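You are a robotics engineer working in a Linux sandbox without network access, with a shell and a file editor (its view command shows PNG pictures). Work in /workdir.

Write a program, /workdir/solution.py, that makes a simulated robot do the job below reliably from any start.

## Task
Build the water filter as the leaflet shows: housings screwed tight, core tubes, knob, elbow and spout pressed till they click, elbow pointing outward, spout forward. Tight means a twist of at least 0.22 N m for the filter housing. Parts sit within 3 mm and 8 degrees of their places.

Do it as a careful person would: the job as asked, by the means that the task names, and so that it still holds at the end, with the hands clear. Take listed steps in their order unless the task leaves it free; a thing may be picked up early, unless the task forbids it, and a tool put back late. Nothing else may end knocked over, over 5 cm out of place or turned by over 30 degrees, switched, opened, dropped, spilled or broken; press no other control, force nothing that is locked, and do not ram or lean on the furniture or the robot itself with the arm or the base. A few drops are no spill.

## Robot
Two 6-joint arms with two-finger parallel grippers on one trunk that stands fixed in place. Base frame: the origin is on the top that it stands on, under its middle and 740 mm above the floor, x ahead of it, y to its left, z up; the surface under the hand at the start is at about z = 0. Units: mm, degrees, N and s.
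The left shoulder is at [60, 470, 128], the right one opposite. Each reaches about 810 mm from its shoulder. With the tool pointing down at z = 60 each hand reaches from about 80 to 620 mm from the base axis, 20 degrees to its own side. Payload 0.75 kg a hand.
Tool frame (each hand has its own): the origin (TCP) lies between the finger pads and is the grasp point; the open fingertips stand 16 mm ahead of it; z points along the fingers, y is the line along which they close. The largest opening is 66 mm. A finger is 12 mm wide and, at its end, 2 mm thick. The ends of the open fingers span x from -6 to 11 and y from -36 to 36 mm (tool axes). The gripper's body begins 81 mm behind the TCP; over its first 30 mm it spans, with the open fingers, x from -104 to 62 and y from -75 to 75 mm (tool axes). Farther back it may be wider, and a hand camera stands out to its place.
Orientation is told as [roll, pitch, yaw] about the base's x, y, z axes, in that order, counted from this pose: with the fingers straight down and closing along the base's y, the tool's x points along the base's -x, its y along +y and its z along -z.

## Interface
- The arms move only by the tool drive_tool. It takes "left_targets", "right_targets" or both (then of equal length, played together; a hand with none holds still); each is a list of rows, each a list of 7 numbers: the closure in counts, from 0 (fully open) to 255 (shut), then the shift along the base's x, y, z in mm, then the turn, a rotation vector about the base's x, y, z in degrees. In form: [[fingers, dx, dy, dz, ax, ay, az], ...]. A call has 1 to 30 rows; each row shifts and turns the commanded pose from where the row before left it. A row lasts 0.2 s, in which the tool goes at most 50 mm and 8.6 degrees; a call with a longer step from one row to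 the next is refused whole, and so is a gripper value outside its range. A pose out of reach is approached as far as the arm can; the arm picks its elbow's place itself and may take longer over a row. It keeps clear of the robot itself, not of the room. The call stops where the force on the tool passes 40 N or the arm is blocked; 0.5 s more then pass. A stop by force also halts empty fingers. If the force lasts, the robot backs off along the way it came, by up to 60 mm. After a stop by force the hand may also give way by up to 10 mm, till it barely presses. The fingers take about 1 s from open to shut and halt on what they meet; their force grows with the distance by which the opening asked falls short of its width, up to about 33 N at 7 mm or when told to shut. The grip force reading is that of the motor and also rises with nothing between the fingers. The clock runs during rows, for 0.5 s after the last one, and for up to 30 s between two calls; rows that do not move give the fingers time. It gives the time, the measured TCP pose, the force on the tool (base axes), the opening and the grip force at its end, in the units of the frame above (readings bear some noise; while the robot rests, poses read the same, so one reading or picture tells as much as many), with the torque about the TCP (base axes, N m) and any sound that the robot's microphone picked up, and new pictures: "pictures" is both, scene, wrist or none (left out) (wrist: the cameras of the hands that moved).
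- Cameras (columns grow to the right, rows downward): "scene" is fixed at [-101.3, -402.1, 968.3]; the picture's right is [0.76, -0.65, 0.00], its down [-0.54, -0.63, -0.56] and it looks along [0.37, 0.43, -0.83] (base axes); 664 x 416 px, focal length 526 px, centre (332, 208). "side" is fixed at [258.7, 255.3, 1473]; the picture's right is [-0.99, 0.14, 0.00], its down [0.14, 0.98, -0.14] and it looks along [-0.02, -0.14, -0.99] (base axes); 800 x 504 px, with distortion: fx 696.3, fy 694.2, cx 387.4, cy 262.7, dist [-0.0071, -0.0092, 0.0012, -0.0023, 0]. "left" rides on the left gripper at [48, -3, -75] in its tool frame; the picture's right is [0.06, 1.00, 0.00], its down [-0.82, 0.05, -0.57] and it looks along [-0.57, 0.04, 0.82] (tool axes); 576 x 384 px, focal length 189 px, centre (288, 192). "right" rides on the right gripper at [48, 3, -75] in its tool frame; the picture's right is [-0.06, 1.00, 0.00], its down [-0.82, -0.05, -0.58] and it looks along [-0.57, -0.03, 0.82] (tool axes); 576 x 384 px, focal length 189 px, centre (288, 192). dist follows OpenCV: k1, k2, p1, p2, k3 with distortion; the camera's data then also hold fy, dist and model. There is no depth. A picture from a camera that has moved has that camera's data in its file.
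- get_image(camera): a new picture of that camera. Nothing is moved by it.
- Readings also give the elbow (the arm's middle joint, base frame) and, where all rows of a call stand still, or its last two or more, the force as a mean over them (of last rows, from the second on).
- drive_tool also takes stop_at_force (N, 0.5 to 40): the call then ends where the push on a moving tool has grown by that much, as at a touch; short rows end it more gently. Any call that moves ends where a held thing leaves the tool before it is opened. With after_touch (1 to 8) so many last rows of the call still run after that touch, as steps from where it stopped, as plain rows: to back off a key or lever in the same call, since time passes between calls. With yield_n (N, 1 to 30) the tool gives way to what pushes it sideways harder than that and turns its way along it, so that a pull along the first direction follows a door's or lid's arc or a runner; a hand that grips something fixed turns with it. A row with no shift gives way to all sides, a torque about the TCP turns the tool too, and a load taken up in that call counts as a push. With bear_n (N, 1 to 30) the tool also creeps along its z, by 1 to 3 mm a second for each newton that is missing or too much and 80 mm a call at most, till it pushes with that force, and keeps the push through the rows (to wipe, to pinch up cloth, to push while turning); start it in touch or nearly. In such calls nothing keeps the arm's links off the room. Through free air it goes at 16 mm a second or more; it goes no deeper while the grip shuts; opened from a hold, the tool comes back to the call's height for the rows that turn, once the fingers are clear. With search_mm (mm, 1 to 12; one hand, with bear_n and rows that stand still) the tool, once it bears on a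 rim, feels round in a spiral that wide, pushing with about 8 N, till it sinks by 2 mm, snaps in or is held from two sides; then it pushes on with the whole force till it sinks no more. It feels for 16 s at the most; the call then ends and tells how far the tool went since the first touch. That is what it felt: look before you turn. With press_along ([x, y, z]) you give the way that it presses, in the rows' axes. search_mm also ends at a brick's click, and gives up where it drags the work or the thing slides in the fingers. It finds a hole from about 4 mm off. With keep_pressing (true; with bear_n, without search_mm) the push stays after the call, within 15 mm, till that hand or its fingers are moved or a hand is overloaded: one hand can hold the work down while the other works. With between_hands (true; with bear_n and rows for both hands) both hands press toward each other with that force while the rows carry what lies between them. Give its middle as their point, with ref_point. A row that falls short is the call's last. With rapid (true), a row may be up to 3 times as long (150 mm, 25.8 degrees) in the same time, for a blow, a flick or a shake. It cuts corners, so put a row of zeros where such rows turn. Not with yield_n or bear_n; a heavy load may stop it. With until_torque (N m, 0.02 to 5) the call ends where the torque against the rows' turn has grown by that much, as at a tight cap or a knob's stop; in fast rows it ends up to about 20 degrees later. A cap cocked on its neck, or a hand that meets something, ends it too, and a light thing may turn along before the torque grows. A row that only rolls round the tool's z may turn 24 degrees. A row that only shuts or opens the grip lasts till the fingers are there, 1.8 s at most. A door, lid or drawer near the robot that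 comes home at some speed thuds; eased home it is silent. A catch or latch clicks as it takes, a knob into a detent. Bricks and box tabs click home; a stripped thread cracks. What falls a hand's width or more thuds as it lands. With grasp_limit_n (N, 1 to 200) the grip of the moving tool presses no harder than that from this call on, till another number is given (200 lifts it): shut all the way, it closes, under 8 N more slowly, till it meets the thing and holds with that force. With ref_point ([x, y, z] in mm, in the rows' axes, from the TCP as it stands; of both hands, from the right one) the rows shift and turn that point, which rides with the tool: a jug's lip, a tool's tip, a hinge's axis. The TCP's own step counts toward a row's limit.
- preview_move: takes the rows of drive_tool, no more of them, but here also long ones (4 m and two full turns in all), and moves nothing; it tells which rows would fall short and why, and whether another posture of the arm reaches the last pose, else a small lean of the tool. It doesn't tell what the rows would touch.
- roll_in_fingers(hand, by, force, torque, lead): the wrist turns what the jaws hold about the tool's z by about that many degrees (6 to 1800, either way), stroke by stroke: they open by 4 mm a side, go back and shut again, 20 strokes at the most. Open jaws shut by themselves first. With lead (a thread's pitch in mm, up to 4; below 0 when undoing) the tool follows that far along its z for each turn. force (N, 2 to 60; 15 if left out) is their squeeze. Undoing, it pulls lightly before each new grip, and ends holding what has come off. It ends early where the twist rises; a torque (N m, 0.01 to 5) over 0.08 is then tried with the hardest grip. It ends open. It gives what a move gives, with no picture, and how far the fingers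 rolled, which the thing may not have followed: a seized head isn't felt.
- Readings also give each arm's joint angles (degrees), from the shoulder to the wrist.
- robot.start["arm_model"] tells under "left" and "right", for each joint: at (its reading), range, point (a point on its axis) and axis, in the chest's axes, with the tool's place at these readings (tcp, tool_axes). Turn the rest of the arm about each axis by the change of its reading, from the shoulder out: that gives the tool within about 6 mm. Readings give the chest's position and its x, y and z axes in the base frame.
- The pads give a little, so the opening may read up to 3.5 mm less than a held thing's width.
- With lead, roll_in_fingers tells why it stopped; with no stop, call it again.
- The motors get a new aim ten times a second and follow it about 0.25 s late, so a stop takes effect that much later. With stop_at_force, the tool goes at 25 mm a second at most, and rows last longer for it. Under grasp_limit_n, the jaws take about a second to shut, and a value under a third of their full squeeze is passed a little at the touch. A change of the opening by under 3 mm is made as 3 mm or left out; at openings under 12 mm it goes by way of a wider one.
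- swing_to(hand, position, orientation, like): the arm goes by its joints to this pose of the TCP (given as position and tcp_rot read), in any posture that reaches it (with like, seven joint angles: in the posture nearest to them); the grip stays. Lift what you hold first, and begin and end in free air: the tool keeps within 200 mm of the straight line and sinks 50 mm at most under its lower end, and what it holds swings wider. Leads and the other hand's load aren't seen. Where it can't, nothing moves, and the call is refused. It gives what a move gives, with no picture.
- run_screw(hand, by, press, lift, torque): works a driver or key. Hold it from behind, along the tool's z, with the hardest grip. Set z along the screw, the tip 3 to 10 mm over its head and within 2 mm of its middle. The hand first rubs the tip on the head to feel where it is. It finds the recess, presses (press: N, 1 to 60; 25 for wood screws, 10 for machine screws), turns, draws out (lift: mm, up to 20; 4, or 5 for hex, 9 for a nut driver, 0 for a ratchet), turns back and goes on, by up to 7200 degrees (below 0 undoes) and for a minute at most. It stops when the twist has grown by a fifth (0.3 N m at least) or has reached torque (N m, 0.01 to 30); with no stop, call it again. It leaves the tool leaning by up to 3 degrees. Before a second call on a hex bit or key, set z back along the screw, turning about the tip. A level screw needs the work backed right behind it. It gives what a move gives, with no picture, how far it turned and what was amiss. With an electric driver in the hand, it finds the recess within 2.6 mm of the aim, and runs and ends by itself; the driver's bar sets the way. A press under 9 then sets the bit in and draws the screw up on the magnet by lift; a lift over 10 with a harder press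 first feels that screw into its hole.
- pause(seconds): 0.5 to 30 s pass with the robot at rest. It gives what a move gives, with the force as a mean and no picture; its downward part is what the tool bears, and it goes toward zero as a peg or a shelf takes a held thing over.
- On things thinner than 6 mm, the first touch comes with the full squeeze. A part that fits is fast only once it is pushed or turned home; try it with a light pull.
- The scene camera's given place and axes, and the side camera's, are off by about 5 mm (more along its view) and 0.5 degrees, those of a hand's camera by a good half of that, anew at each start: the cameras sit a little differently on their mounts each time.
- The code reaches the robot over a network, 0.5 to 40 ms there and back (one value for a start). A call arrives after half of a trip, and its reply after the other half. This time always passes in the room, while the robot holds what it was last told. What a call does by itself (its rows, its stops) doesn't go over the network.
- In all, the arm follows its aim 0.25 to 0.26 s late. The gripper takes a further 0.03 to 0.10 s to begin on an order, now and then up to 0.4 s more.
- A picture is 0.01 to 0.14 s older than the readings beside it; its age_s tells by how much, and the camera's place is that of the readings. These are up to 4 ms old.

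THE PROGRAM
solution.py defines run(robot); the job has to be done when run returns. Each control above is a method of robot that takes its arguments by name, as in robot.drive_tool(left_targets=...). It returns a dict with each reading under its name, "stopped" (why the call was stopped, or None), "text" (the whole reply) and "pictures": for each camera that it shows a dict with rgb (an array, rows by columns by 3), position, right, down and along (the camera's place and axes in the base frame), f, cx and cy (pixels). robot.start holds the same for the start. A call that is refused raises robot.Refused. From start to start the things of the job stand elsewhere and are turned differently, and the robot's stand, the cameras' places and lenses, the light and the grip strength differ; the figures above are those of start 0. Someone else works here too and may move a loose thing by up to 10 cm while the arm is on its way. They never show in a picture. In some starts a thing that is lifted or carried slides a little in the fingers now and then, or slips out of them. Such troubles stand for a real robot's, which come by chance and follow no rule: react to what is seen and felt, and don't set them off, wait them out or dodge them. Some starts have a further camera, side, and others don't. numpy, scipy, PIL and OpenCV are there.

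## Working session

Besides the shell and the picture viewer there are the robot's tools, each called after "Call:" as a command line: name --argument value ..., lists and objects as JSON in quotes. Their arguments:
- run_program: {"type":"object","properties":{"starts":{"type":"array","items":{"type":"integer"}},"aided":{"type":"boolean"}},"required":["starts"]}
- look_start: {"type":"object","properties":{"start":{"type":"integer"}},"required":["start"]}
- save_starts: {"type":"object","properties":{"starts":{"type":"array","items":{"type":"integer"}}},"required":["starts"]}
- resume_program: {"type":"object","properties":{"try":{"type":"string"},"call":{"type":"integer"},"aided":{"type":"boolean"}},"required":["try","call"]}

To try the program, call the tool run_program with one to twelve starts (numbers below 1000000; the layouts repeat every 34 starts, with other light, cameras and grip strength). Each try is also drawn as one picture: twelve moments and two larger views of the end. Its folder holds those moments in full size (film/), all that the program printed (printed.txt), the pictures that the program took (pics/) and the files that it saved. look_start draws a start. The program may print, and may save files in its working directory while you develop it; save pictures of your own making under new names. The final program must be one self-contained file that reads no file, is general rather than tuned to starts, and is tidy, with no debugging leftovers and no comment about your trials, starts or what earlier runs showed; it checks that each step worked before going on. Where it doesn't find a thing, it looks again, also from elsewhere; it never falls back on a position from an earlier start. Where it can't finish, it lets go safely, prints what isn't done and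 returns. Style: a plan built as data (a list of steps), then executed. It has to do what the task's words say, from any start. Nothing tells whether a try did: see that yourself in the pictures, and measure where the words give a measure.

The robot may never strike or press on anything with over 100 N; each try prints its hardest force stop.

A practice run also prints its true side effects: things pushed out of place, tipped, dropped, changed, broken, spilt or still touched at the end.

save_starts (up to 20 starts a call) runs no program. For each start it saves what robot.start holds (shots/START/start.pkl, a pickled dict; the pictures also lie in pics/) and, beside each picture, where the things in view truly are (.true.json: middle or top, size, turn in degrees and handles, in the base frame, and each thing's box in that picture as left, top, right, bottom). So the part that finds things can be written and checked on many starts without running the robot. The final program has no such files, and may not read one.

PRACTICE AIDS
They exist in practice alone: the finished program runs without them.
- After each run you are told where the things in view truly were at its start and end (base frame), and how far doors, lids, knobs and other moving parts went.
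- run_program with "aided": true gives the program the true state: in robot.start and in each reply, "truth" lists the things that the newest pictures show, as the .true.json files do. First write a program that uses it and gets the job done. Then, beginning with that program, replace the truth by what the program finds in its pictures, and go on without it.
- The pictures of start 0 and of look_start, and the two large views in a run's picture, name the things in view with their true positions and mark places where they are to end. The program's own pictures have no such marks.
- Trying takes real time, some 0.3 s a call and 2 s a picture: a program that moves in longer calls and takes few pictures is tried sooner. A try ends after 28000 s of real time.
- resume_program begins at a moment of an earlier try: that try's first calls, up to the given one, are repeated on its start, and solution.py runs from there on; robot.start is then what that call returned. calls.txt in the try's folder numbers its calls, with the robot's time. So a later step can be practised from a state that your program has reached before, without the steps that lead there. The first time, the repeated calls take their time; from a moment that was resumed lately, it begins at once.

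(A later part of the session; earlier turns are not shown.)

```bash
cd /workdir; cat src/shapes.py; cat src/view.py
```

```text
# ---------------------------------------------------------------- solids and bodies

class Tube:
    """A cylinder along its frame's z, hollow if bore > 0. Colours are relative to the table's."""

    def __init__(self, radius, z0, z1, colour, bore=0.0, frame=np.eye(4), inside=None, side=None, edges=True):
        self.radius, self.z0, self.z1, self.bore, self.frame, self.edges = radius, z0, z1, bore, frame, edges
        self.colour = np.array(colour, float)
        self.side = self.colour if side is None else np.array(side, float)
        self.inside = 0.3 * self.colour if inside is None else np.array(inside, float)
        self.centre = apply(frame, (0, 0, (z0 + z1) / 2))
        self.reach = np.hypot(radius, (z1 - z0) / 2)
        self.back = inv(frame)

    def cast(self, o, d):
        """Distance, colour and normal where each ray first meets the solid."""
        n = len(d)
        best, colour, normal = np.full(n, np.inf), np.zeros((n, 3)), np.zeros((n, 3))
        a = d[:, 0] ** 2 + d[:, 1] ** 2 + 1e-12
        b = o[0] * d[:, 0] + o[1] * d[:, 1]
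        for r, way, tint in ((self.radius, -1, self.side), (self.bore, 1, self.inside)):
            if r > 0:
                root = b * b - a * (o[0] ** 2 + o[1] ** 2 - r * r)
                t = (-b + way * np.sqrt(np.maximum(root, 0))) / a
                z = o[2] + t * d[:, 2]
                hit = (root > 0) & (t > 0) & (z >= self.z0) & (z <= self.z1) & (t < best)
                best[hit], colour[hit] = t[hit], tint
                normal[hit, :2] = -way * (o[:2] + t[hit, None] * d[hit, :2]) / r
        if not self.z0 <= o[2] <= self.z1:
            z, up = (self.z1, 1) if o[2] > self.z1 else (self.z0, -1)
            t = (z - o[2]) / np.where(np.abs(d[:, 2]) < 1e-9, 1e-9, d[:, 2])
            r = np.hypot(o[0] + t * d[:, 0], o[1] + t * d[:, 1])
            hit = (t > 0) & (r <= self.radius) & (r >= self.bore) & (t < best)
            best[hit], colour[hit], normal[hit] = t[hit], self.colour, (0, 0, up)
        return best, colour, normal

    def outline(self, eye, step):
        """Points on the solid's possible edges as seen from eye, with the edges' directions."""
        points, ways = [], []
        for r in (self.radius, self.bore):
            if r > 0:
                a = np.linspace(0, 2 * np.pi, int(np.clip(2 * np.pi * r / step, 10, 90)), endpoint=False)
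                for z in (self.z0, self.z1):
                    points.append(np.c_[r * np.cos(a), r * np.sin(a), np.full(len(a), z)])
                    ways.append(np.c_[-np.sin(a), np.cos(a), 0 * a])
        far, count = np.hypot(eye[0], eye[1]), int(min((self.z1 - self.z0) / step, 50))
        if far > self.radius and count:
            z = self.z0 + (np.arange(count) + 0.5) / count * (self.z1 - self.z0)
            for way in (-1, 1):
                a = np.arctan2(eye[1], eye[0]) + way * np.arccos(self.radius / far)
                points.append(np.c_[np.full(count, self.radius * np.cos(a)), np.full(count, self.radius * np.sin(a)), z])
                ways.append(np.tile(EZ, (count, 1)))
        return np.vstack(points), np.vstack(ways)

    def gap(self, p):
        """Distance of points from the solid, taken as filled; below zero inside."""
        out = np.c_[np.hypot(p[:, 0], p[:, 1]) - self.radius, np.maximum(self.z0 - p[:, 2], p[:, 2] - self.z1)]
        return np.linalg.norm(np.maximum(out, 0), axis=1) + np.minimum(out.max(1), 0)


class Box:
    """A block between two corners of its frame."""

    def __init__(self, low, high, colour, frame=np.eye(4), edges=True):
        self.low, self.high, self.colour = np.array(low, float), np.array(high, float), np.array(colour, float)
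        self.frame, self.back, self.edges = frame, inv(frame), edges
        self.centre = apply(frame, (self.low + self.high) / 2)
        self.reach = np.linalg.norm(self.high - self.low) / 2

    def cast(self, o, d):
        d = np.where(np.abs(d) < 1e-9, 1e-9, d)
        a, b = (self.low - o) / d, (self.high - o) / d
        near = np.minimum(a, b)
        t, face = near.max(1), near.argmax(1)
        t = np.where((t > 0) & (t <= np.maximum(a, b).min(1)), t, np.inf)
        return t, np.tile(self.colour, (len(d), 1)), -np.eye(3)[face] * np.sign(d)

    def outline(self, eye, step):
        points, ways = [], []
        for axis in range(3):
            count = int(min((self.high[axis] - self.low[axis]) / step, 60))
            for first in (self.low, self.high):
                for second in (self.low, self.high):
                    p = np.tile(first, (count, 1))
                    p[:, axis - 1] = second[axis - 1]
                    p[:, axis] = np.linspace(self.low[axis], self.high[axis], 2 * count + 1)[1::2]
                    points.append(p)
                    ways.append(np.tile(np.eye(3)[axis], (count, 1)))
        return np.vstack(points), np.vstack(ways)

    def gap(self, p):
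        out = np.maximum(self.low - p, p - self.high)
        return np.linalg.norm(np.maximum(out, 0), axis=1) + np.minimum(out.max(1), 0)


def rod(a, b, radius, colour):
    """A solid cylinder from a to b."""
    z = unit(np.subtract(b, a))
    x = unit(np.cross(EY if abs(z[1]) < 0.9 else EX, z))
    return Tube(radius, 0, np.linalg.norm(np.subtract(b, a)), colour, frame=pose(np.c_[x, np.cross(z, x), z], a))


def at(x, y, z=0.0):
    return pose(p=(x, y, z))


class Body:
    """A rigid thing made of solids, with its pose T in the robot's base frame."""

    def __init__(self, kind, solids, T=None):
        self.kind, self.solids, self.T = kind, solids, T
        self.centre = np.mean([s.centre for s in solids], axis=0)
        self.reach = max(np.linalg.norm(s.centre - self.centre) + s.reach for s in solids)

    def moved(self, T):
        other = copy.copy(self)
        other.T = T
        return other

    def outline(self, eye, step):
        """Edge points and directions in the body's frame, and the solid that each belongs to."""
        eye = apply(inv(self.T), eye)
        points, ways, owner = [], [], []
        for index, solid in enumerate(self.solids):
            if solid.edges:
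                near = apply(solid.back, eye)
                p, w = solid.outline(near, step * max(np.linalg.norm(eye - solid.centre), 40))
                points.append(apply(solid.frame, p))
                ways.append(w @ solid.frame[:3, :3].T)
                owner.append(np.full(len(p), index))
        return np.vstack(points), np.vstack(ways), np.concatenate(owner)

    def gap(self, points):
        local = apply(inv(self.T), points)
        return np.min([s.gap(apply(s.back, local)) for s in self.solids], axis=0)


def cast(bodies, eye, rays):
    """Distance, shaded colour and index of the body that each ray meets first; -1 is the table."""
    depth = np.where(rays[:, 2] < -1e-3, eye[2] / np.maximum(-rays[:, 2], 1e-3), 1e5)
    colour, who = np.ones((len(rays), 3)), np.full(len(rays), -1)

    def grazing(centre, reach, among):
        to = centre - eye
        along = rays[among] @ to
        return among[(to @ to - along ** 2 < reach ** 2) & (along > -reach)]

    for index, body in enumerate(bodies):
        near = grazing(apply(body.T, body.centre), body.reach, np.arange(len(rays)))
        for solid in body.solids if len(near) else ():
            some = grazing(apply(body.T, solid.centre), solid.reach, near)
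            if len(some):
                F = body.T @ solid.frame
                t, tint, normal = solid.cast((eye - F[:3, 3]) @ F[:3, :3], rays[some] @ F[:3, :3])
                hit = np.isfinite(t) & ((t < depth[some]) | (who[some] < 0))
                some = some[hit]
                depth[some], who[some] = t[hit], index
                colour[some] = tint[hit] * (0.64 + 0.36 * np.clip(normal[hit] @ F[2, :3], -0.4, 1))[:, None]
    return depth, colour, who


# ---------------------------------------------------------------- pictures and edge fitting

def camera_pose(picture):
    axes = np.array([picture["right"], picture["down"], picture["along"]], float).T
    return pose(Rotation.from_matrix(axes).as_matrix(), picture["position"])


class View:
    """A picture without distortion, scaled so that the table is (1, 1, 1), with its camera's pose T."""

    def __init__(self, picture, T=None, white=(1.0, 1.0, 1.0)):
        self.f, self.middle = float(picture["f"]), np.array([picture["cx"], picture["cy"]], float) - 0.5
        self.T = camera_pose(picture) if T is None else T
        rgb = np.ascontiguousarray(picture["rgb"])
        if picture.get("dist") is not None:
            lens = np.array([[self.f, 0, self.middle[0]], [0, picture.get("fy", self.f), self.middle[1]], [0, 0, 1]])
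            square = lens.copy()
            square[1, 1] = self.f
            rgb = cv2.undistort(rgb, lens, np.array(picture["dist"], float), None, square)
        self.image = cv2.GaussianBlur(rgb.astype(np.float32), (0, 0), 0.6) / np.array(white, np.float32)
        self.usable = np.zeros(rgb.shape[:2], np.uint8)
        self.usable[2:-2, 2:-2] = 1

    @property
    def eye(self):
        return self.T[:3, 3]

    def pixels(self, local):
        return self.middle + self.f * local[..., :2] / np.maximum(local[..., 2:], 1.0)

    def project(self, points):
        return self.pixels((np.asarray(points, float) - self.eye) @ self.T[:3, :3])

    def rays(self, pixels):
        d = np.c_[(pixels - self.middle) / self.f, np.ones(len(pixels))] @ self.T[:3, :3].T
        return d / np.linalg.norm(d, axis=1, keepdims=True)

    def on_plane(self, pixels, z):
        d = self.rays(np.atleast_2d(np.asarray(pixels, float)))
        return self.eye + d * ((z - self.eye[2]) / np.minimum(d[:, 2:], -1e-3))

    def sees(self, pixels):
        h, w = self.usable.shape
        u, v = np.rint(np.clip(pixels[..., 0], 0, w - 1)), np.rint(np.clip(pixels[..., 1], 0, h - 1))
        return self.usable[v.astype(int), u.astype(int)] > 0

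    def colours(self, pixels):
        flat = np.clip(pixels.reshape(-1, 2), -5, 5000).astype(np.float32)
        grid = np.zeros((-(-max(len(flat), 1) // 1024) * 1024, 2), np.float32)
        grid[:len(flat)] = flat
        out = cv2.remap(self.image, grid.reshape(-1, 1024, 2), None, cv2.INTER_LINEAR, borderMode=cv2.BORDER_REPLICATE)
        return out.reshape(-1, 3)[:len(flat)].reshape(*pixels.shape[:-1], 3)


class Edges:
    """The edges of one body that a view should show, with the change of colour expected across each."""

    def __init__(self, view, body, others=(), spacing=2.5):
        self.view, self.body = view, body
        points, ways, owner = body.outline(view.eye, spacing / view.f)
        world = apply(body.T, points)
        pixels = view.project(world)
        along = view.project(world + 0.2 * ways @ body.T[:3, :3].T) - pixels
        keep = view.sees(pixels) & ((world - view.eye) @ view.T[:3, 2] > 15) & (np.abs(along).sum(1) > 1e-4)
        points, owner, world, pixels, along = points[keep], owner[keep], world[keep], pixels[keep], along[keep]
        normal = np.c_[-along[:, 1], along[:, 0]] / np.linalg.norm(along, axis=1, keepdims=True)
        n, scene = len(points), [body, *others]
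        offsets = np.array([-0.1, 0.1, -1.3, 1.3])[:, None, None]
        depth, colour, who = cast(scene, view.eye, view.rays((pixels + offsets * normal).reshape(-1, 2)))
        depth, colour, who = depth.reshape(4, n), colour.reshape(4, n, 3), who.reshape(4, n)
        far = np.linalg.norm(world - view.eye, axis=1)
        radius = np.array([getattr(s, "radius", 0.0) for s in body.solids])[owner]
        slack = 1.0 + 0.004 * far + 1.3 * np.sqrt(0.2 * radius * far / view.f)
        mine = ((np.abs(depth[:2] - far) < slack) & (who[:2] == 0)).any(0) & (depth[:2].min(0) > far - slack)
        fine, change = colour[1] - colour[0], colour[3] - colour[2]
        size = np.linalg.norm(change, axis=1)
        keep = mine & (size > 0.17) & (np.sum(fine * change, axis=1) > 0.4 * size ** 2)
        self.points, self.normal, self.owner, self.size = points[keep], normal[keep], owner[keep], size[keep]
        self.change = change[keep] / size[keep, None]
        self.unknown = np.array([s.colour is CHROME or np.array_equal(s.colour, CHROME) for s in body.solids])[self.owner]
        self.found, self.weight = pixels[keep], np.zeros(keep.sum())

    def __len__(self):
        return len(self.points)

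    def strength(self, pixels):
        """How well the picture shows the expected step at these pixels (edges on the last axis but one)."""
        step = self.view.colours(pixels + self.normal) - self.view.colours(pixels - self.normal)
        signed = np.sum(step * self.change, axis=-1)
        stray = np.linalg.norm(step - signed[..., None] * self.change, axis=-1)
        signed = np.where(self.unknown, np.abs(signed), signed) - 0.5 * stray
        return signed / (0.1 + 0.3 * self.size) * self.view.sees(pixels)

    def support(self, poses):
        """Share of the edges that the picture shows, for each of several poses of the body."""
        if not len(self):
            return np.zeros(len(poses))
        poses = inv(self.view.T) @ np.asarray(poses)
        local = self.points @ poses[:, :3, :3].transpose(0, 2, 1) + poses[:, None, :3, 3]
        return np.clip(self.strength(self.view.pixels(local)), -0.3, 1).mean(1)

    def match(self, T, width):
        """Look across each edge for its place in the picture, with the body at T."""
        if not len(self):
            return
        pixels = self.view.project(apply(T, self.points))
        shifts = np.arange(-width - 0.5, width + 0.75, 0.5)
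        profile = self.strength(pixels + shifts[:, None, None] * self.normal)
        peak = (profile[1:-1] >= profile[:-2]) & (profile[1:-1] > profile[2:])
        worth = np.minimum(profile[1:-1], 2.0) * peak * np.exp(-0.5 * (shifts[1:-1, None] / width) ** 2)
        k, i = worth.argmax(0) + 1, np.arange(len(self))
        a, b, c = profile[k - 1, i], profile[k, i], profile[k + 1, i]
        shift = shifts[k] + 0.25 * np.clip((a - c) / np.minimum(a - 2 * b + c, -1e-6), -1, 1)
        self.found = pixels + shift[:, None] * self.normal
        self.weight = np.clip((b - 0.15) / 0.6, 0, 1) * (worth.max(0) > 0)

    def misses(self, T, camera=None):
        """Pixel distance of each matched edge from the model's, with the body at T."""
        relative = inv(self.view.T if camera is None else camera) @ T
        return np.sum((self.view.pixels(apply(relative, self.points)) - self.found) * self.normal, axis=1)

    def agreement(self, T):
        return float(np.sum(np.minimum(2 * self.weight, 1) * (np.abs(self.misses(T)) < 1.0)))


def solve(misses, weights, x, prior, scale, rounds=3):
    """Robust Gauss-Newton: make misses(x) small, with x known to within prior of zero."""
    x, known = np.array(x, float), np.diag(1.0 / np.asarray(prior, float) ** 2)
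    steps = np.diag(np.minimum(np.asarray(prior, float), 1.0) * 1e-3)
    r = misses(x)
    J = np.array([(misses(x + s) - r) / s.sum() for s in steps]).T
    for _ in range(rounds):
        w = weights / (1 + (r / scale) ** 2) ** 2
        information = (J.T * w) @ J + known
        change = -np.linalg.solve(information, J.T @ (w * r) + known @ x)
        x, r = x + change, r + J @ change
    return x, information


def nudged(T, x, about=(0, 0, 0)):
    """T shifted by x[:3] (mm) and turned by x[3:] (degrees, base axes) about one of its own points."""
    R, point = rot(np.radians(x[3:])), apply(T, about)
    return pose(R @ T[:3, :3], R @ (T[:3, 3] - point) + point + x[:3])


def fit(views, body, others, prior, begin=None, widths=(4, 2.5, 1.5, 1.5), place=None):
    """Refine a body's pose on the edges in the views. Returns the pose, and the count of edges that agree and in all."""
    place = place or (lambda x: nudged(body.T, x, body.centre))
    x = np.zeros(len(prior)) if begin is None else begin
    for turn_index, width in enumerate(widths):
        if turn_index != len(widths) - 1:
            sets = [e for e in (Edges(v, body.moved(place(x)), others) for v in views) if len(e)]
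        if not sets:
            return body.T, 0.0, 0
        for edges in sets:
            edges.match(place(x), width)
        x, _ = solve(lambda y: np.concatenate([e.misses(place(y)) for e in sets]),
                     np.concatenate([e.weight for e in sets]), x, prior, 0.6 * width, 4)
    return place(x), sum(e.agreement(place(x)) for e in sets), sum(len(e) for e in sets)
```

```bash
cd /workdir; cat src/dev.py src/dv.py; cat meas1.py; cat meas2.py; cat mont.py truth.py
```

```text
import pickle, time
class Rec:
    """records all calls"""
    def __init__(s,robot):
        s.robot=robot; s.start=robot.start; s.Refused=robot.Refused; s.log=[('start',{},s.strip(robot.start),time.time())]
    def strip(s,r):
        r=dict(r)
        if r.get('pictures'): r['pictures']={c:{k:v for k,v in p.items() if k!='rgb'} for c,p in r['pictures'].items()}
        return r
    def __getattr__(s,n):
        f=getattr(s.robot,n)
        def g(**k):
            r=f(**k); s.log.append((n,k,s.strip(r),time.time())); return r
        return g
    def save(s): pickle.dump(s.log,open('log.pkl','wb'))
def readT(r,h): return pose(Rotation.from_euler('xyz',r[h+'_tcp_rot'],degrees=True).as_matrix()@TOOL_DOWN,r[h+'_position'])
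def tool(p,az=0,tilt=0,spin=0): return pose(turn(EZ,az)@turn(EY,-tilt)@TOOL_DOWN@turn(EZ,spin),p)
class A:
    def __init__(s,robot):
        s.r=robot; s.last=robot.start
        s.K={h:Kinematics(robot.start,h) for h in HANDS}
        s.T={h:readT(s.last,h) for h in HANDS}
        s.g={'left':0,'right':0}; s.cmds=[]
    def az(s,h,p):
        d=np.array(p)-s.K[h].shoulder; return np.degrees(np.arctan2(d[1],d[0]))
    def go(s,h,T,pic=None,hold=0,step=35,**k):
        q=s.K[h].inverse(T)
        if q is None or np.any(q<s.K[h].limits[:,0]+2) or np.any(q>s.K[h].limits[:,1]-2) or q[2]<18:
            print('unreachable',h,T[:3,3],q); return None
        d=T[:3,3]-s.T[h][:3,3]; w=np.degrees(rotvec(T[:3,:3]@s.T[h][:3,:3].T))
        n=int(max(1,np.ceil(np.linalg.norm(d)/step),np.ceil(np.linalg.norm(w)/8)))
        rows=[[s.g[h],*(d/n),*(w/n)]]*n+[[s.g[h],0,0,0,0,0,0]]*hold
        rows=[[float(x) for x in r] for r in rows]
        a={h+'_targets':rows}
        if pic:a['pictures']=pic
        s.last=s.r.drive_tool(**a,**k); s.T[h]=T.copy()
        s.r.log[-1][1]['cmd']=(h,T.copy())
        if s.last['stopped'] or 'reach' in s.last['text']: print('!!',s.last['text'])
        return s.last
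import json,glob,sys,os
from mont import mont
np.set_printoptions(precision=2,suppress=True,linewidth=200)
def loadpic(f):
    d=json.load(open(f[:-4]+'.json')); d['rgb']=cv2.imread(f)[:,:,::-1]; return d
def draw(view,bodies,k=2,gain=150,crop=None,others=(),match=False):
    im=np.clip(cv2.resize(view.image[:,:,::-1],None,fx=k,fy=k,interpolation=cv2.INTER_CUBIC)*gain,0,255).astype('uint8')
    for b in bodies:
        e=Edges(view,b,[o for o in list(bodies)+list(others) if o is not b])
        uv=view.project(apply(b.T,e.points))
        e.match(b.T,1.5); ok=(e.weight>0.2)&(np.abs(e.misses(b.T))<1) if len(e) else []
        for p,o in zip(uv,ok):
            cv2.circle(im,(int((p[0]+.5)*k*8-4),int((p[1]+.5)*k*8-4)),5,(0,255,0) if o else (0,0,255),-1,cv2.LINE_AA,3)
    if crop: im=im[int(max(0,crop[1])*k):int(crop[3]*k),int(max(0,crop[0])*k):int(crop[2]*k)].copy()
    return im
def render(view,bodies):
    h,w=view.usable.shape; U,V=np.meshgrid(np.arange(w),np.arange(h))
    d,c,who=cast(bodies,view.eye,view.rays(np.c_[U.ravel(),V.ravel()].astype(float)))
    return c.reshape(h,w,3),who.reshape(h,w)
def remap_points(e,S0,S1):
    P=e.points.copy()
    for i in np.unique(e.owner):
        m=e.owner==i;a,b=S0[i],S1[i];p=apply(a.back,P[m])
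        if isinstance(a,Box): p=b.low+(p-a.low)/(a.high-a.low)*(b.high-b.low)
        else:
            r=np.hypot(p[:,0],p[:,1]);outer=abs(r-a.radius)<1e-3
            p[:,:2]*=np.where(outer,b.radius,b.bore)[:,None]/r[:,None]
            p[:,2]=b.z0+(p[:,2]-a.z0)/(a.z1-a.z0)*(b.z1-b.z0)
        P[m]=apply(b.frame,p)
    return P
def geofit(make,G,free,obs,prior6,widths=(5,4,3,3,2,2,1.5,1.5),gs=3,others=lambda i:[]):
    """obs: list of [view, T]; refines G and the T's"""
    G=dict(G)
    for w in widths:
        S0=make(G);E=[Edges(v,Body('x',S0,T),others(i)) for i,(v,T) in enumerate(obs)]
        for e,(v,T) in zip(E,obs): e.match(T,w)
        n=len(free);N=sum(len(e) for e in E);J=np.zeros((N,n+6*len(obs)));r=np.zeros(N);o=0
        Sd=[make({**G,k:G[k]+.01}) for k in free];c=Body('x',S0).centre
        for i,(e,(v,T)) in enumerate(zip(E,obs)):
            s=slice(o,o+len(e));o+=len(e);r[s]=e.misses(T);P0=e.points
            for k in range(n):
                e.points=remap_points(e,S0,Sd[k]);J[s,k]=(e.misses(T)-r[s])/.01;e.points=P0
            for k in range(6): J[s,n+6*i+k]=(e.misses(nudged(T,np.eye(6)[k]*.01,c))-r[s])/.01
        W=np.concatenate([e.weight for e in E]);x=np.zeros(J.shape[1]);K=np.diag(1/np.r_[[gs]*n,list(prior6)*len(obs)]**2.)
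        for _ in range(5):
            rr=r+J@x;ww=W/(1+(rr/(.6*w))**2)**2;H=(J.T*ww)@J+K;x-=np.linalg.solve(H,J.T@(ww*rr)+K@x)
        for k,d in zip(free,x): G[k]+=d
        for i,ob in enumerate(obs): ob[1]=nudged(ob[1],x[n+6*i:n+6*i+6],c)
    sd=np.sqrt(np.diag(np.linalg.inv(H)))[:n]*.5
    print('rms',np.sqrt(np.sum(ww*rr**2)/ww.sum()).round(2),' '.join(f'{k}={G[k]:.2f}({s:.2f})' for k,s in zip(free,sd)))
    return G
exec(open('cal0.py').read().split("if __name__")[0])
D=pickle.load(open('cal0.pkl','rb'))
CAL={'left':([-1.88,0.44,-0.42,6.86,1.68,-0.3],[-0.95,6.23,0.23,0.21],[0.05,2.41,-0.03,0.1,-0.04,-0.02],[89.95,94.12,92.98]),'right':([-1.38,-0.42,-0.11,3.37,0.42,-2.66],[0.12,2.6,0.03,-0.35],[0.29,-1.75,3.65,-0.02,-0.19,0.],[78.12,92.09,96.62])}
VS={}
for run in('005','006','007'):
  d=f'runs/{run}_start24';L=pickle.load(open(d+'/log.pkl','rb'))
  for h in HANDS:
    K,rows=D[24,h];M=np.mean([inv(readT(x['r'],h))@x['C0'] for x in rows],axis=0);M[:3,:3]=Rotation.from_matrix(M[:3,:3]).as_matrix()
    off,W,dm,w=map(np.array,CAL[h]);M=nudged(M,dm);W=nudged(np.eye(4),np.r_[W[:3],0,0,W[3]],(280,0,0))
    F=sorted(glob.glob(f'{d}/pics/*_{h}.png'))[1:];R=[r for n,k,r,_ in L[1:] if h in (r.get('pictures') or {})]
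    for f,r in zip(F,R):
        if r[h+'_width']<60: continue
        v=View(loadpic(f),inv(W)@K.forward(K.inverse(readT(r,h))+off)@M,w)
        C=v.T;v.T=M
        for sg in(1,-1):
            U=(np.array([[21.1,29.8,-48],[8.3,0.5,16.8],[-1.4,0,15.3],[-27.2,7.1,-56]])+[0,33,0])*[1,sg,1];p=v.project(U)
            far=288+sg*400;poly=np.vstack([[far,p[0,1]-sg*0-25],p,[p[3,0],500],[far,500]])
            cv2.fillPoly(v.usable,[poly.astype('int32')],0);cv2.polylines(v.usable,[poly.astype('int32')],True,0,5)
        v.T=C;VS[run+'_'+os.path.basename(f)[:-4]]=v
pickle.dump(VS,open('VS.pkl','wb'))
def near(p,n=8,maxd=330):
    o=[]
    for k,v in VS.items():
        l=apply(inv(v.T),p);uv=v.project(np.array(p))
        if l[2]>20 and v.sees(uv+np.array([[0,0],[12,0],[-12,0],[0,12],[0,-12]])).all() and np.linalg.norm(l)<maxd: o.append((l[2],k))
    return [k for _,k in sorted(o)[:n]]
if __name__=='__main__':
  ims=[];lab=[]
  for name,p in(('elbow',(285,566,15)),('knob',(480,-170,7)),('spout',(385,152,15)),('hous',(296,-161,28))):
    for k in near(p,6,400):
        v=VS[k];uv=v.project(np.array(p,float));z=apply(inv(v.T),p)[2];r=188/z*(35 if name in('elbow','knob','spout') else 75)
        Mx=np.array([[130/r,0,130-uv[0]*130/r],[0,130/r,130-uv[1]*130/r]])
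        ims.append(np.clip(cv2.warpAffine(v.image[:,:,::-1],Mx,(260,260),flags=cv2.INTER_CUBIC)*140,0,255).astype('uint8'));lab.append(k)
  mont(ims,cols=6,gain=1,labels=lab)
exec(open('cal0.py').read().split("if __name__")[0])
VS=pickle.load(open('VS.pkl','rb'))
exec('def near'+open('meas1.py').read().split('def near')[1].split('if __name__')[0])
CHROME=np.array([1.5,1.5,1.55])
ims=[]
def go(name,make,G,T,free,n=8,span=12,yaws=(0,),show=3,R=35,others=[],widths=(4,3,3,2,2,1.5,1.5),pri=(1.5,1.5,1.5,.7,.7,.7),zfree=.3):
    mk=lambda g:make(type('G',(),g))
    b=Body(name,mk(G),T);V=[VS[k] for k in near(apply(T,b.centre),n,330)]
    for sp,st in((span,2),(2,1)):
        best=(-9,)
        for y in yaws:
            b1=b.moved(nudged(b.T,np.array([0,0,0,0,0,y]),b.centre));Ts=[at(x,yy)@b1.T for x in np.arange(-sp,sp+1,st) for yy in np.arange(-sp,sp+1,st)]
            s=sum(Edges(v,b1,others).support(Ts) for v in V)
            if s.max()>best[0]: best=(s.max(),Ts[s.argmax()])
        b.T=best[1];yaws=(0,)
    for it in range(2):
        b=Body(name,mk(G),b.T);b.T=fit(V,b,others,[5,5,zfree,.1,.1,5])[0]
        obs=[[v,b.T] for v in V]
        G=geofit(mk,G,free.split(),obs,pri,widths,others=lambda i:others)
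    print(name,b.T[:3,3],np.degrees(rotvec(b.T[:3,:3])))
    b=Body(name,mk(G),b.T)
    for v,T in obs[:show]:
        c=apply(T,b.centre);uv=v.project(c);r=188/apply(inv(v.T),c)[2]*R
        im=draw(v,[b.moved(T)],130/r,crop=(uv[0]-r,uv[1]-r,uv[0]+r,uv[1]+r),others=others);ims.append(im[:260,:260])
    v,T=obs[0];c,who=render(v,[b.moved(T)]+others);cols=np.round(c,2)
    for s in b.solids:
        rows=[]
        for v,T in obs:
            c,who=render(v,[b.moved(T)]+others);m=(who==0)&(v.usable>0)
            sh=c/s.colour; m&=(np.ptp(sh,axis=2)<1e-6)&(sh[...,0]>.45)&(sh[...,0]<1.001)
            m=cv2.erode(m.astype('uint8'),np.ones((3,3)))>0
            rows.append(v.image[m]/sh[m])
        rows=np.vstack(rows)
        if len(rows): print('    colour',s.colour,'->',np.median(rows,0))
    return G,b
if __name__=='__main__':
    W=(1.35,1.3,1.25);BL=(.2,.4,1.1);K=(.2,.2,.21)
    go('disc',lambda g:[Tube(g.r,0,g.h,BL,g.b),Tube(g.r2,g.h,g.h2,BL,g.b)],dict(r=21,h=3,r2=11,h2=16,b=5.5),at(374,264),'r h r2 h2 b')
    go('black',lambda g:[Tube(g.r,0,g.h,K,g.b),Tube(g.rb,g.b0,g.b1,(.55,.55,.58),g.r)],dict(r=18,h=70,b=6,rb=18.5,b0=64,b1=67),at(409,-154),'r h b rb b0 b1',R=55)
    go('white',lambda g:[Tube(g.r,0,g.h,W,g.b),Tube(g.rb,g.b0,g.b1,(.55,.55,.58),g.r),Tube(g.rb,g.c0,g.c1,(.55,.55,.58),g.r)],dict(r=18,h=70,b=6,rb=18.5,b0=64,b1=67,c0=3,c1=6),at(396,-31),'r h b b0 b1 c0 c1',R=55)
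    go('green',lambda g:[Tube(g.r,0,g.h,(.3,.85,.45),g.b),Tube(g.rb,g.b0,g.b1,(.55,.55,.58),g.r)],dict(r=18,h=70,b=6,rb=18.5,b0=64,b1=67),at(425,40),'r h b',R=55)
    go('valve',lambda g:[Tube(g.r,0,g.h,(1.1,.3,.28))],dict(r=8,h=18),at(256,-86),'r h',R=20)
    go('strainer',lambda g:[Tube(g.r,0,g.h,(1.2,.9,.2))],dict(r=8,h=18),at(89,-86),'r h',R=20)
    go('knob',lambda g:[Tube(g.r,0,g.h,K)],dict(r=13,h=16),at(492,-160),'r h',span=20,R=25)
    go('elbow',lambda g:[Tube(g.r,0,g.h,W),Tube(g.r2,g.h,g.h2,W),rod((0,0,g.zb),(g.l,0,g.zb),g.rb,W)],dict(r=17.5,h=16,r2=10,h2=33,zb=26,l=35,rb=3.5),pose(turn(EZ,20),(277,566,0)),'r h r2 h2 zb l rb',span=14,yaws=(-10,-5,0,5,10))
    mont(ims,cols=6,gain=1)
import sys,cv2,numpy as np,glob
def mont(files,out='v/a.png',cols=3,scale=1.0,gain=1.3,crop=None,labels=None):
    ims=[]
    for i,f in enumerate(files):
        im=cv2.imread(f) if isinstance(f,str) else f
        if crop: im=im[crop[1]:crop[3],crop[0]:crop[2]]
        im=np.clip(im*float(gain),0,255).astype('uint8')
        if scale!=1: im=cv2.resize(im,None,fx=scale,fy=scale,interpolation=cv2.INTER_CUBIC if scale>1 else cv2.INTER_AREA)
        lab=labels[i] if labels else (f.split('/')[-1][:-4] if isinstance(f,str) else '')
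        cv2.putText(im,lab,(3,14),0,0.45,(0,255,255),1)
        ims.append(im)
    h=max(i.shape[0] for i in ims);w=max(i.shape[1] for i in ims)
    ims=[cv2.copyMakeBorder(i,0,h-i.shape[0],0,w-i.shape[1],0) for i in ims]
    while len(ims)%cols: ims.append(ims[0]*0)
    cv2.imwrite(out,np.vstack([np.hstack(ims[i:i+cols]) for i in range(0,len(ims),cols)]))
import json,glob,sys,pickle
def things(s):
    out={}
    for f in sorted(glob.glob(f'shots/{s}/pics/*.true.json')):
        d=json.load(open(f))
        for t in d['things']:
            k=(t['name'],tuple(t['centre']))
            out.setdefault(k,t)
    return sorted(out.values(),key=lambda t:(t['name'],t['centre']))
if __name__=='__main__':
    for s in sys.argv[1:]:
        d=pickle.load(open(f'shots/{s}/start.pkl','rb'))
        P=d['pictures'];print('==',s,list(P),d['left_position'],d['right_position'],P['scene']['position'],P['scene']['f'])
        for t in things(s):
            print('  ',{k:v for k,v in t.items() if k!='box'})
```

View /workdir/start0/pics/000_scene.png

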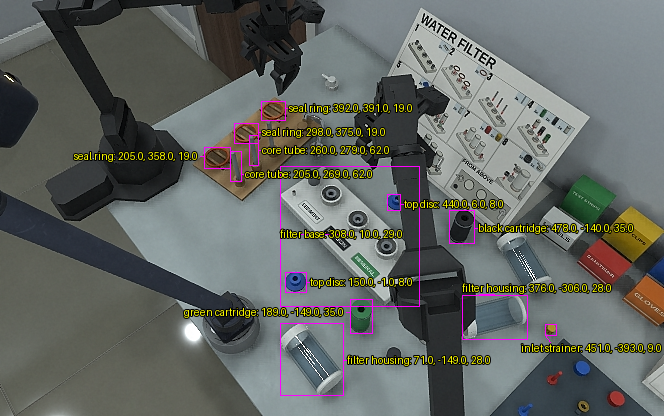

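View /workdir/start0/pics/000_side.png

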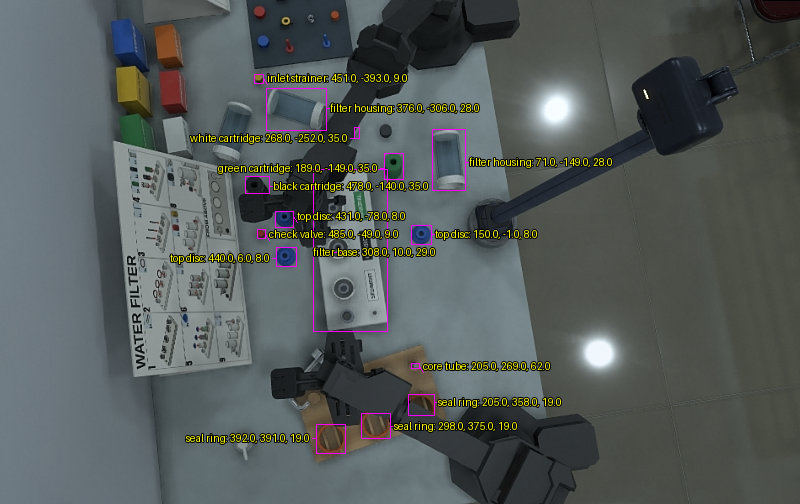

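```bash
cd /workdir; cat cal0.py; cat cal1.py; cat base0.py; cat fing2.py; cat e4.py; python3 truth.py 0 24
```

```text
exec(open('base1.py').read().split("obs=[[")[0])
G,_=pickle.load(open('V1.pkl','rb'))
def base(g):
    g=type('G',(),g);S=[Box((-g.bx,-g.by,g.foot),(g.bx,g.by,g.h),WHITE)]
    for i in(-1,0,1):
        S+=[Tube(g.rb,g.h,g.hb,WHITE,g.rbi,at(i*g.xs,g.ys),inside=(.5,.5,.5),side=(1.8,1.75,1.7)),Tube(g.rs,g.h,g.hs,GREY,g.rsi,at(i*g.xs,g.ys),side=(.45,.45,.45)),Tube(g.rbi,g.h,g.h+.2,(.25,.25,.25),0,at(i*g.xs,g.ys),edges=False)]
    for i in(-1,1): S+=[Tube(g.rp,g.h,g.hp,GREY,g.rpi,at(i*g.xp,g.yp)),Tube(g.rpi,g.h,g.h+.2,(.2,.2,.2),0,at(i*g.xp,g.yp),edges=False)]
    S+=[Box((-g.lw,g.ly-g.lh,g.h),(g.lw,g.ly+g.lh,g.h+.1),(.3,.3,.32)),Box((g.lx-g.lw,g.ly-g.lh,g.h),(g.lx+g.lw,g.ly+g.lh,g.h+.1),(.3,.85,.45))]
    return S
G.update(xs=85,bx=163.6)
def tablewhite(pics):
    C=[]
    for p in pics:
        v=View(p);X,Y=np.meshgrid(np.arange(60,480,12.),np.arange(-400,250,12.));uv=v.project(np.c_[X.ravel(),Y.ravel(),0*X.ravel()])
        c=v.colours(uv[v.sees(uv)&(uv[:,1]<145)]);C.append(c)
    c=np.vstack(C);c=c[(c.min(1)>.6*c.max(1))&(c.mean(1)>40)]
    return np.percentile(c,45,axis=0)
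if __name__=='__main__':
  out={}
  for s in(0,9,24,26):
    d=f'runs/006_start{s}';L=pickle.load(open(d+'/log.pkl','rb'))
    t=[t for t in L[0][2]['truth'] if t['name']=='filter base'][0]
    B=Body('base',base(G),pose(turn(EZ,t['yaw']),(*t['centre'][:2],0)))
    for h in HANDS:
        F=sorted(glob.glob(f'{d}/pics/*_{h}.png'))[1:];P=[loadpic(f) for f in F];w=tablewhite(P)
        R=[(k,r) for n,k,r,_ in L[1:] if h in (r.get('pictures') or {})];assert len(R)==len(F)
        K=Kinematics(L[0][2],h);rows=[];corr=np.eye(4)
        for p,(k,r) in zip(P,R):
            v=View(p,white=w);C0=v.T.copy();v.T=C0@corr
            v.usable[cv2.dilate(((v.image.mean(2)<.3)&(np.arange(384)[:,None]>140)).astype('uint8'),np.ones((5,5)))>0]=0
            sc,T=shift_search(v,B,[],30,3)
            T,a,m=fit([v],B.moved(T),[],[20,20,20,8,8,8],widths=(6,5,4,3,2.5,2,1.5,1.5))
            v.T=B.T@inv(T)@v.T
            if a>.7*m and m>200: corr=inv(C0)@v.T
            rows.append(dict(v=v,C0=C0,a=a,m=m,r=r,cmd=k['cmd'][1]))
        print(s,h,w,[int(100*x['a']/max(x['m'],1)) for x in rows])
        obs=[[x['v'],B.T] for x in rows if x['a']>.7*x['m'] and x['m']>200]
        geofit(base,G,'hb hs rb rbi rs rsi ys xp yp rp rpi lw lh ly lx by bx hp'.split(),obs,[5,5,5,2,2,2],widths=(2,1.5,1.5))
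        for x in rows: x['C']=x.pop('v').T
        out[s,h]=(K,rows)
  pickle.dump(out,open('cal0.pkl','wb'))
exec(open('base0.py').read().split("if __name__")[0])
from scipy.optimize import least_squares
D=pickle.load(open('cal0.pkl','rb'))
def gravity(K,q):
    T,P,A=K.chain(q)
    m=[(0.8,(P[1]+P[2])/2,2),(0.45,P[2]+(P[3]-P[2])*.4,3),(0.4,P[2]+(P[3]-P[2])*.85,4),(0.15,P[3]+T[:3,2]*40,5),(0.5,T[:3,3]-T[:3,2]*110-T[:3,0]*15,6)]
    return np.array([sum(np.cross(p-P[j],[0,0,-9.81*w])@A[j] for w,p,l in m if l>j) for j in range(6)])/1000
for (s,h),(K,rows) in D.items():
    M=np.mean([inv(readT(x['r'],h))@x['C0'] for x in rows],axis=0);M[:3,:3]=Rotation.from_matrix(M[:3,:3]).as_matrix()
    Q=np.array([K.inverse(readT(x['r'],h)) for x in rows]);dirs=np.sign(np.diff(Q,axis=0,prepend=Q[:1]))
    ok=[i for i,x in enumerate(rows) if x['a']>.72*x['m'] and x['m']>300 and i]
    g=np.array([gravity(K,q) for q in Q]);C=[x['C'] for x in rows]
    print('=====',s,h,len(ok),M[:3,3])
    for name,mask in (('off',[1,0,0,0]),('off+g',[1,1,0,0]),('off+g+sg',[1,1,1,0]),('all',[1,1,1,1])):
        def res(x,raw=False):
            W=nudged(np.eye(4),np.r_[x[24:27],0,0,x[27]],(280,0,0));Mx=nudged(M,x[28:34]);out=[]
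            for i in ok:
                q=Q[i]+x[:6]+mask[1]*x[6:12]*g[i]+mask[2]*x[12:18]*np.tanh(g[i]/.02)+mask[3]*x[18:24]*dirs[i]
                A=K.forward(q)@Mx;Bb=W@C[i]
                out.append(np.r_[A[:3,3]-Bb[:3,3],np.degrees(rotvec(A[:3,:3]@Bb[:3,:3].T))])
            out=np.array(out)
            if raw: return out
            return np.r_[(out/[1,1,1,.3,.3,.3]).ravel(),x/np.r_[[4]*6,[2]*6,[1]*12,1,1,1,.3,3,3,3,.3,.3,.3]]
        x=least_squares(res,np.zeros(34),loss='soft_l1').x
        print(name,'rms',res(x,True).std(0))
        if name in('all','off'): print('   off',x[:6],'g',x[6:12],'sg',x[12:18],'\n   dir',x[18:24],'W',x[24:28],'M',x[28:])
import copy,cv2
for f in('kin','dev','shapes','view','dv'): exec(open(f'src/{f}.py').read())
CHROME=np.array([1.01,1.02,1.03])
WHITE,GREY,DARK=(1.35,1.3,1.25),(.8,.8,.85),(.3,.3,.3)
G0=dict(h=22,hb=38,hs=38,rb=22.5,rbi=19.5,rs=11,rsi=5.5,xs=85,ys=17,xp=142,yp=17,rp=13,rpi=8.8,hp=58,lw=32,lh=11,ly=-40,lx=85,bx=165,by=62.5,px=142,py=-40,pr=3,ph=34)
def base(g):
    g=type('G',(),g);S=[Box((-g.bx,-g.by,0),(g.bx,g.by,g.h),WHITE)]
    for i in(-1,0,1):
        S+=[Tube(g.rb,g.h,g.hb,WHITE,g.rbi,at(i*g.xs,g.ys),inside=(.55,.55,.55)),Tube(g.rs,g.h,g.hs,GREY,g.rsi,at(i*g.xs,g.ys),side=(.45,.45,.45)),Tube(g.rbi,g.h,g.h+.2,(.35,.35,.35),0,at(i*g.xs,g.ys),edges=False)]
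    for i in(-1,1): S+=[Tube(g.rp,g.h,g.hp,GREY,g.rpi,at(i*g.xp,g.yp))]
    S+=[Box((-g.lw,g.ly-g.lh,g.h),(g.lw,g.ly+g.lh,g.h+.1),(.3,.3,.32)),Box((g.lx-g.lw,g.ly-g.lh,g.h),(g.lx+g.lw,g.ly+g.lh,g.h+.1),(.3,.85,.45))]
    return S
def shift_search(view,body,others,R=30,step=2):
    e=Edges(view,body,others,4)
    uv=view.project(apply(body.T,e.points))
    best=(-1,)
    for roll in (-6,-3,0,3,6):
        S=np.array([(a,b) for a in np.arange(-R,R+1,step) for b in np.arange(-R,R+1,step)])
        Ts=[view.T@pose(rot([-b/view.f,a/view.f,np.radians(roll)]))@inv(view.T)@body.T for a,b in S]
        s=e.support(Ts)
        if s.max()>best[0]: best=(s.max(),Ts[s.argmax()])
    return best
if __name__=='__main__':
    B=Body('base',base(G0),pose(turn(EZ,-90),(172,112,0)))
    ims=[];V=[]
    for n in '002_left 003_left 005_left 006_left 007_left 008_left 010_left 011_left 012_left 014_left 028_right 030_right 032_right 034_right 035_right'.split():
        p=loadpic(f'runs/005_start24/pics/{n}.png')
        v=View(p,white=(105,110,110) if 'left' in n else (95,115,122))
        v.usable[cv2.dilate(((v.image.mean(2)<.3)&(np.arange(384)[:,None]>145)).astype('uint8'),np.ones((5,5)))>0]=0
        s,T=shift_search(v,B,[])
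        T,a,m=fit([v],B.moved(T),[],[20,20,20,8,8,8],widths=(6,5,4,3,2.5,2,1.5,1.5))
        C=B.T@inv(T)@v.T; print(n,round(s,2),int(a),m,C[:3,3]-v.T[:3,3],np.degrees(rotvec(C[:3,:3]@v.T[:3,:3].T)))
        v.T=C;V.append(v)
        ims.append(draw(v,[B],1.3,crop=(60,0,516,240)))
    pickle.dump(V,open('V0.pkl','wb'))
    mont(ims,gain=1)
exec(open('base0.py').read().split("if __name__")[0])
from scipy.optimize import least_squares
from scipy.sparse import lil_matrix
D=pickle.load(open('cal0.pkl','rb'))
V0=np.array([[27,22,-48],[8.4,0,15.3],[-1.4,0,15.6],[-14.2,0,-56]],float)
def pts(V,w):
    P=[];Tn=[]
    for sg in(1,-1):
        U=(V+[0,w/2,0])*[1,sg,1]
        for a,b,t in((0,1,np.linspace(.15,.93,16)),(1,2,np.linspace(.25,.75,4)),(2,3,np.linspace(.06,.9,16))):
            P.append(U[a]+t[:,None]*(U[b]-U[a]));Tn.append(np.tile(sg*unit(U[b]-U[a]),(len(t),1)))
    return np.vstack(P),np.vstack(Tn)
def match(v,M,V,w,width):
    v.T=M;P,Tn=pts(V,w);uv=v.project(P);t=v.project(P+.2*Tn)-uv;n=np.c_[-t[:,1],t[:,0]]/np.linalg.norm(t,axis=1,keepdims=True)
    S=np.arange(-width,width+.1,.5)[:,None,None];g=v.colours(uv+(S+1)*n).mean(-1)-v.colours(uv+(S-1)*n).mean(-1)
    inner=v.colours(uv+(S-2)*n).mean(-1)
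    g=g*(inner<.45*v.colours(uv+(S+2)*n).mean(-1))
    k=g[1:-1].argmax(0)+1;i=np.arange(len(k));a,b,c=g[k-1,i],g[k,i],g[k+1,i]
    s=S[k,0,0]+.25*np.clip((a-c)/np.minimum(a-2*b+c,-1e-6),-1,1)
    return uv+s[:,None]*n,n,(b>15)*1.
groups=[]
for (s,h),(K,rows) in D.items():
    M=np.mean([inv(readT(x['r'],h))@x['C0'] for x in rows],axis=0);M[:3,:3]=Rotation.from_matrix(M[:3,:3]).as_matrix()
    F=sorted(glob.glob(f'runs/006_start{s}/pics/*_{h}.png'))[1:]
    groups.append((M,[(View(loadpic(f)),x['r'][h+'_width']) for f,x in list(zip(F,rows))[:12] if x['r'][h+'_width']>15],(s,h)))
for s in range(34):
    d=pickle.load(open(f'shots/{s}/start.pkl','rb'))
    for h in HANDS: groups.append((inv(readT(d,h))@camera_pose(d['pictures'][h]),[(View(d['pictures'][h]),66.)],(s,h)))
x=np.zeros(12+6*len(groups));pr=np.r_[[5]*12,[3,3,3,.3,.3,.3]*len(groups)];pr[4]=pr[7]=1;pr[2]=pr[11]=.1
for width in(16,10,5,3,2):
    Mt=[[match(v,nudged(M,x[12+6*i:18+6*i]),V0+x[:12].reshape(4,3),w,width) for v,w in vs] for i,(M,vs,_) in enumerate(groups)]
    def rg(x,i):
        M,vs,_=groups[i];o=[]
        for (v,w),(f,n,wt) in zip(vs,Mt[i]):
            v.T=nudged(M,x[12+6*i:18+6*i]);o.append(wt*np.sum((v.project(pts(V0+x[:12].reshape(4,3),w)[0])-f)*n,1)/np.sqrt(len(vs)))
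        return np.concatenate(o)
    for it in range(3):
        H=np.diag(1/pr**2);g=H@x;al=[]
        for i in range(len(groups)):
            r=rg(x,i);idx=np.r_[:12,12+6*i:18+6*i];J=np.array([(rg(x+np.eye(len(x))[k]*1e-3,i)-r)/1e-3 for k in idx]).T
            w=2/(1+(r/(.3*width))**2)**2;H[np.ix_(idx,idx)]+=(J.T*w)@J;g[idx]+=J.T@(w*r);al.append(r[r!=0])
        x-=np.linalg.solve(H,g)
    print(width,np.median(abs(np.concatenate(al[8:]))),(V0+x[:12].reshape(4,3)).round(2).tolist())
X=x[12:].reshape(-1,6)
for i in range(8): print(groups[i][2],X[i])
for k in(0,1): print(X[8+k::2].mean(0),X[8+k::2].std(0),np.mean([g[0][:3,3] for g in groups[8+k::2]],0),np.std([g[0][:3,3] for g in groups[8+k::2]],0))
print([X[8+2*s+k] for s in (0,9,24,26) for k in (0,1)])
def run(robot):
    robot=Rec(robot); a=A(robot)
    try:
        h='left'
        a.go(h,tool([280,560,200],20,0))
        for p,az,tilt,spin in [([270,563,75],20,0,0),([250,560,75],20,20,0),([250,555,65],20,35,0),([260,560,75],20,0,0),([275,560,70],-30,0,0),([275,575,65],-70,0,0),([277,590,70],-80,25,0),([277,590,60],-80,40,0),([277,570,100],-60,10,0),([277,570,200],-20,0,0),
           ([330,330,200],-40,0,0),([370,160,190],-40,0,0),([390,160,70],-20,0,0),([420,160,70],-20,0,0),([380,175,65],-70,0,0),([375,200,60],-80,25,0),([310,185,65],-80,0,0),([350,160,70],-120,0,0),([370,150,70],-170,0,0),([330,160,80],-170,0,0),([330,160,200],-90,0,0),([330,300,200],-40,0,0),([280,470,200],0,0,0)]:
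            a.go(h,tool(p,az,tilt,spin),hold=3,pic='wrist')
        h='right'
        a.go(h,tool([396,-400,200],0,0))
        for p,az,tilt,spin in [([320,-170,190],20,0,0),([300,-161,100],0,0,0),([260,-161,100],0,15,0),([300,-161,100],60,0,0),([296,-190,95],90,10,0),([296,-161,100],130,0,0),([310,-161,110],175,0,0),([310,-161,200],90,0,0),([470,-220,200],50,0,0),([490,-210,80],70,0,0),([490,-230,70],80,20,0),([470,-220,200],50,0,0)]:
            a.go(h,tool(p,az,tilt,spin),hold=3,pic='wrist')
    finally: robot.save()
== 0 ['scene', 'right', 'left', 'side'] [323.1, 266.1, 245.7] [352.8, -35.9, 219.5] [-101.3 -402.1  968.3] 526.5
   {'name': 'black cartridge', 'centre': [478.0, -140.0, 35.0], 'size': [37.0, 37.0, 70.0], 'yaw': 0.0, 'tilt': 0, 'foot_top_z': [0.0, 70.0]}
   {'name': 'check valve', 'centre': [485.0, -49.0, 9.0], 'size': [16.0, 16.0, 18.0], 'yaw': 33.0, 'tilt': 0, 'foot_top_z': [0.0, 18.0]}
   {'name': 'core tube', 'centre': [205.0, 269.0, 62.0], 'size': [10.0, 10.0, 108.0], 'yaw': -80.0, 'tilt': 0, 'foot_top_z': [8.0, 116.0]}
   {'name': 'core tube', 'centre': [260.0, 279.0, 62.0], 'size': [10.0, 10.0, 108.0], 'yaw': -80.0, 'tilt': 0, 'foot_top_z': [8.0, 116.0]}
   {'name': 'filter base', 'centre': [308.0, 10.0, 29.0], 'size': [330.0, 125.0, 58.0], 'yaw': -90.0, 'tilt': 0, 'foot_top_z': [0.0, 58.0]}
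   {'name': 'filter housing', 'centre': [71.0, -149.0, 28.0], 'size': [57.0, 57.0, 116.0], 'yaw': -92.0, 'tilt': 90, 'foot_top_z': [0.0, 57.0]}
   {'name': 'filter housing', 'centre': [376.0, -306.0, 28.0], 'size': [57.0, 57.0, 116.0], 'yaw': -26.0, 'tilt': 90, 'foot_top_z': [0.0, 57.0]}
   {'name': 'green cartridge', 'centre': [189.0, -149.0, 35.0], 'size': [37.0, 37.0, 70.0], 'yaw': 152.0, 'tilt': 0, 'foot_top_z': [0.0, 70.0]}
   {'name': 'inlet strainer', 'centre': [451.0, -393.0, 9.0], 'size': [16.0, 16.0, 18.0], 'yaw': -61.0, 'tilt': 0, 'foot_top_z': [0.0, 18.0]}
   {'name': 'seal ring', 'centre': [205.0, 358.0, 19.0], 'size': [58.0, 58.0, 5.0], 'yaw': -80.0, 'tilt': 0, 'foot_top_z': [16.0, 21.0]}
   {'name': 'seal ring', 'centre': [298.0, 375.0, 19.0], 'size': [58.0, 58.0, 5.0], 'yaw': -80.0, 'tilt': 0, 'foot_top_z': [16.0, 21.0]}
   {'name': 'seal ring', 'centre': [392.0, 391.0, 19.0], 'size': [58.0, 58.0, 5.0], 'yaw': -80.0, 'tilt': 0, 'foot_top_z': [16.0, 21.0]}
   {'name': 'top disc', 'centre': [150.0, -1.0, 8.0], 'size': [42.0, 42.0, 16.0], 'yaw': 37.0, 'tilt': 0, 'foot_top_z': [0.0, 16.0]}
   {'name': 'top disc', 'centre': [431.0, -78.0, 8.0], 'size': [42.0, 42.0, 16.0], 'yaw': -8.0, 'tilt': 0, 'foot_top_z': [0.0, 16.0]}
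   {'name': 'top disc', 'centre': [440.0, 6.0, 8.0], 'size': [42.0, 42.0, 16.0], 'yaw': 3.0, 'tilt': 0, 'foot_top_z': [0.0, 16.0]}
   {'name': 'white cartridge', 'centre': [268.0, -252.0, 35.0], 'size': [37.0, 37.0, 70.0], 'yaw': 70.0, 'tilt': 0, 'foot_top_z': [0.0, 70.0]}
== 24 ['scene', 'right', 'left', 'side'] [341.3, 476.4, 313.4] [396.0, -470.2, 204.6] [-334.4 -475.   832.1] 497.4
   {'name': 'black cartridge', 'centre': [409.0, -154.0, 35.0], 'size': [37.0, 37.0, 70.0], 'yaw': -53.0, 'tilt': 0, 'foot_top_z': [0.0, 70.0]}
   {'name': 'check valve', 'centre': [256.0, -86.0, 9.0], 'size': [16.0, 16.0, 18.0], 'yaw': 65.0, 'tilt': 0, 'foot_top_z': [0.0, 18.0]}
   {'name': 'core tube', 'centre': [211.0, 360.0, 62.0], 'size': [10.0, 10.0, 108.0], 'yaw': -90.0, 'tilt': 0, 'foot_top_z': [8.0, 116.0]}
   {'name': 'core tube', 'centre': [266.0, 359.0, 62.0], 'size': [10.0, 10.0, 108.0], 'yaw': -90.0, 'tilt': 0, 'foot_top_z': [8.0, 116.0]}
   {'name': 'filter base', 'centre': [172.0, 112.0, 29.0], 'size': [330.0, 125.0, 58.0], 'yaw': -90.0, 'tilt': 0, 'foot_top_z': [0.0, 58.0]}
   {'name': 'filter housing', 'centre': [102.0, -218.0, 28.0], 'size': [57.0, 57.0, 116.0], 'yaw': -20.0, 'tilt': 90, 'foot_top_z': [0.0, 57.0]}
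   {'name': 'filter housing', 'centre': [296.0, -161.0, 28.0], 'size': [57.0, 57.0, 116.0], 'yaw': -178.0, 'tilt': 90, 'foot_top_z': [0.0, 57.0]}
   {'name': 'green cartridge', 'centre': [425.0, 40.0, 35.0], 'size': [37.0, 37.0, 70.0], 'yaw': -45.0, 'tilt': 0, 'foot_top_z': [0.0, 70.0]}
   {'name': 'inlet strainer', 'centre': [89.0, -86.0, 9.0], 'size': [16.0, 16.0, 18.0], 'yaw': 16.0, 'tilt': 0, 'foot_top_z': [0.0, 18.0]}
   {'name': 'seal ring', 'centre': [227.0, 446.0, 19.0], 'size': [58.0, 58.0, 5.0], 'yaw': -90.0, 'tilt': 0, 'foot_top_z': [16.0, 21.0]}
   {'name': 'seal ring', 'centre': [322.0, 446.0, 19.0], 'size': [58.0, 58.0, 5.0], 'yaw': -90.0, 'tilt': 0, 'foot_top_z': [16.0, 21.0]}
   {'name': 'seal ring', 'centre': [417.0, 445.0, 19.0], 'size': [58.0, 58.0, 5.0], 'yaw': -90.0, 'tilt': 0, 'foot_top_z': [16.0, 21.0]}
   {'name': 'top disc', 'centre': [306.0, -21.0, 8.0], 'size': [42.0, 42.0, 16.0], 'yaw': 38.0, 'tilt': 0, 'foot_top_z': [0.0, 16.0]}
   {'name': 'top disc', 'centre': [374.0, 264.0, 8.0], 'size': [42.0, 42.0, 16.0], 'yaw': 119.0, 'tilt': 0, 'foot_top_z': [0.0, 16.0]}
   {'name': 'top disc', 'centre': [447.0, 176.0, 8.0], 'size': [42.0, 42.0, 16.0], 'yaw': 8.0, 'tilt': 0, 'foot_top_z': [0.0, 16.0]}
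   {'name': 'white cartridge', 'centre': [396.0, -31.0, 35.0], 'size': [37.0, 37.0, 70.0], 'yaw': -23.0, 'tilt': 0, 'foot_top_z': [0.0, 70.0]}
```

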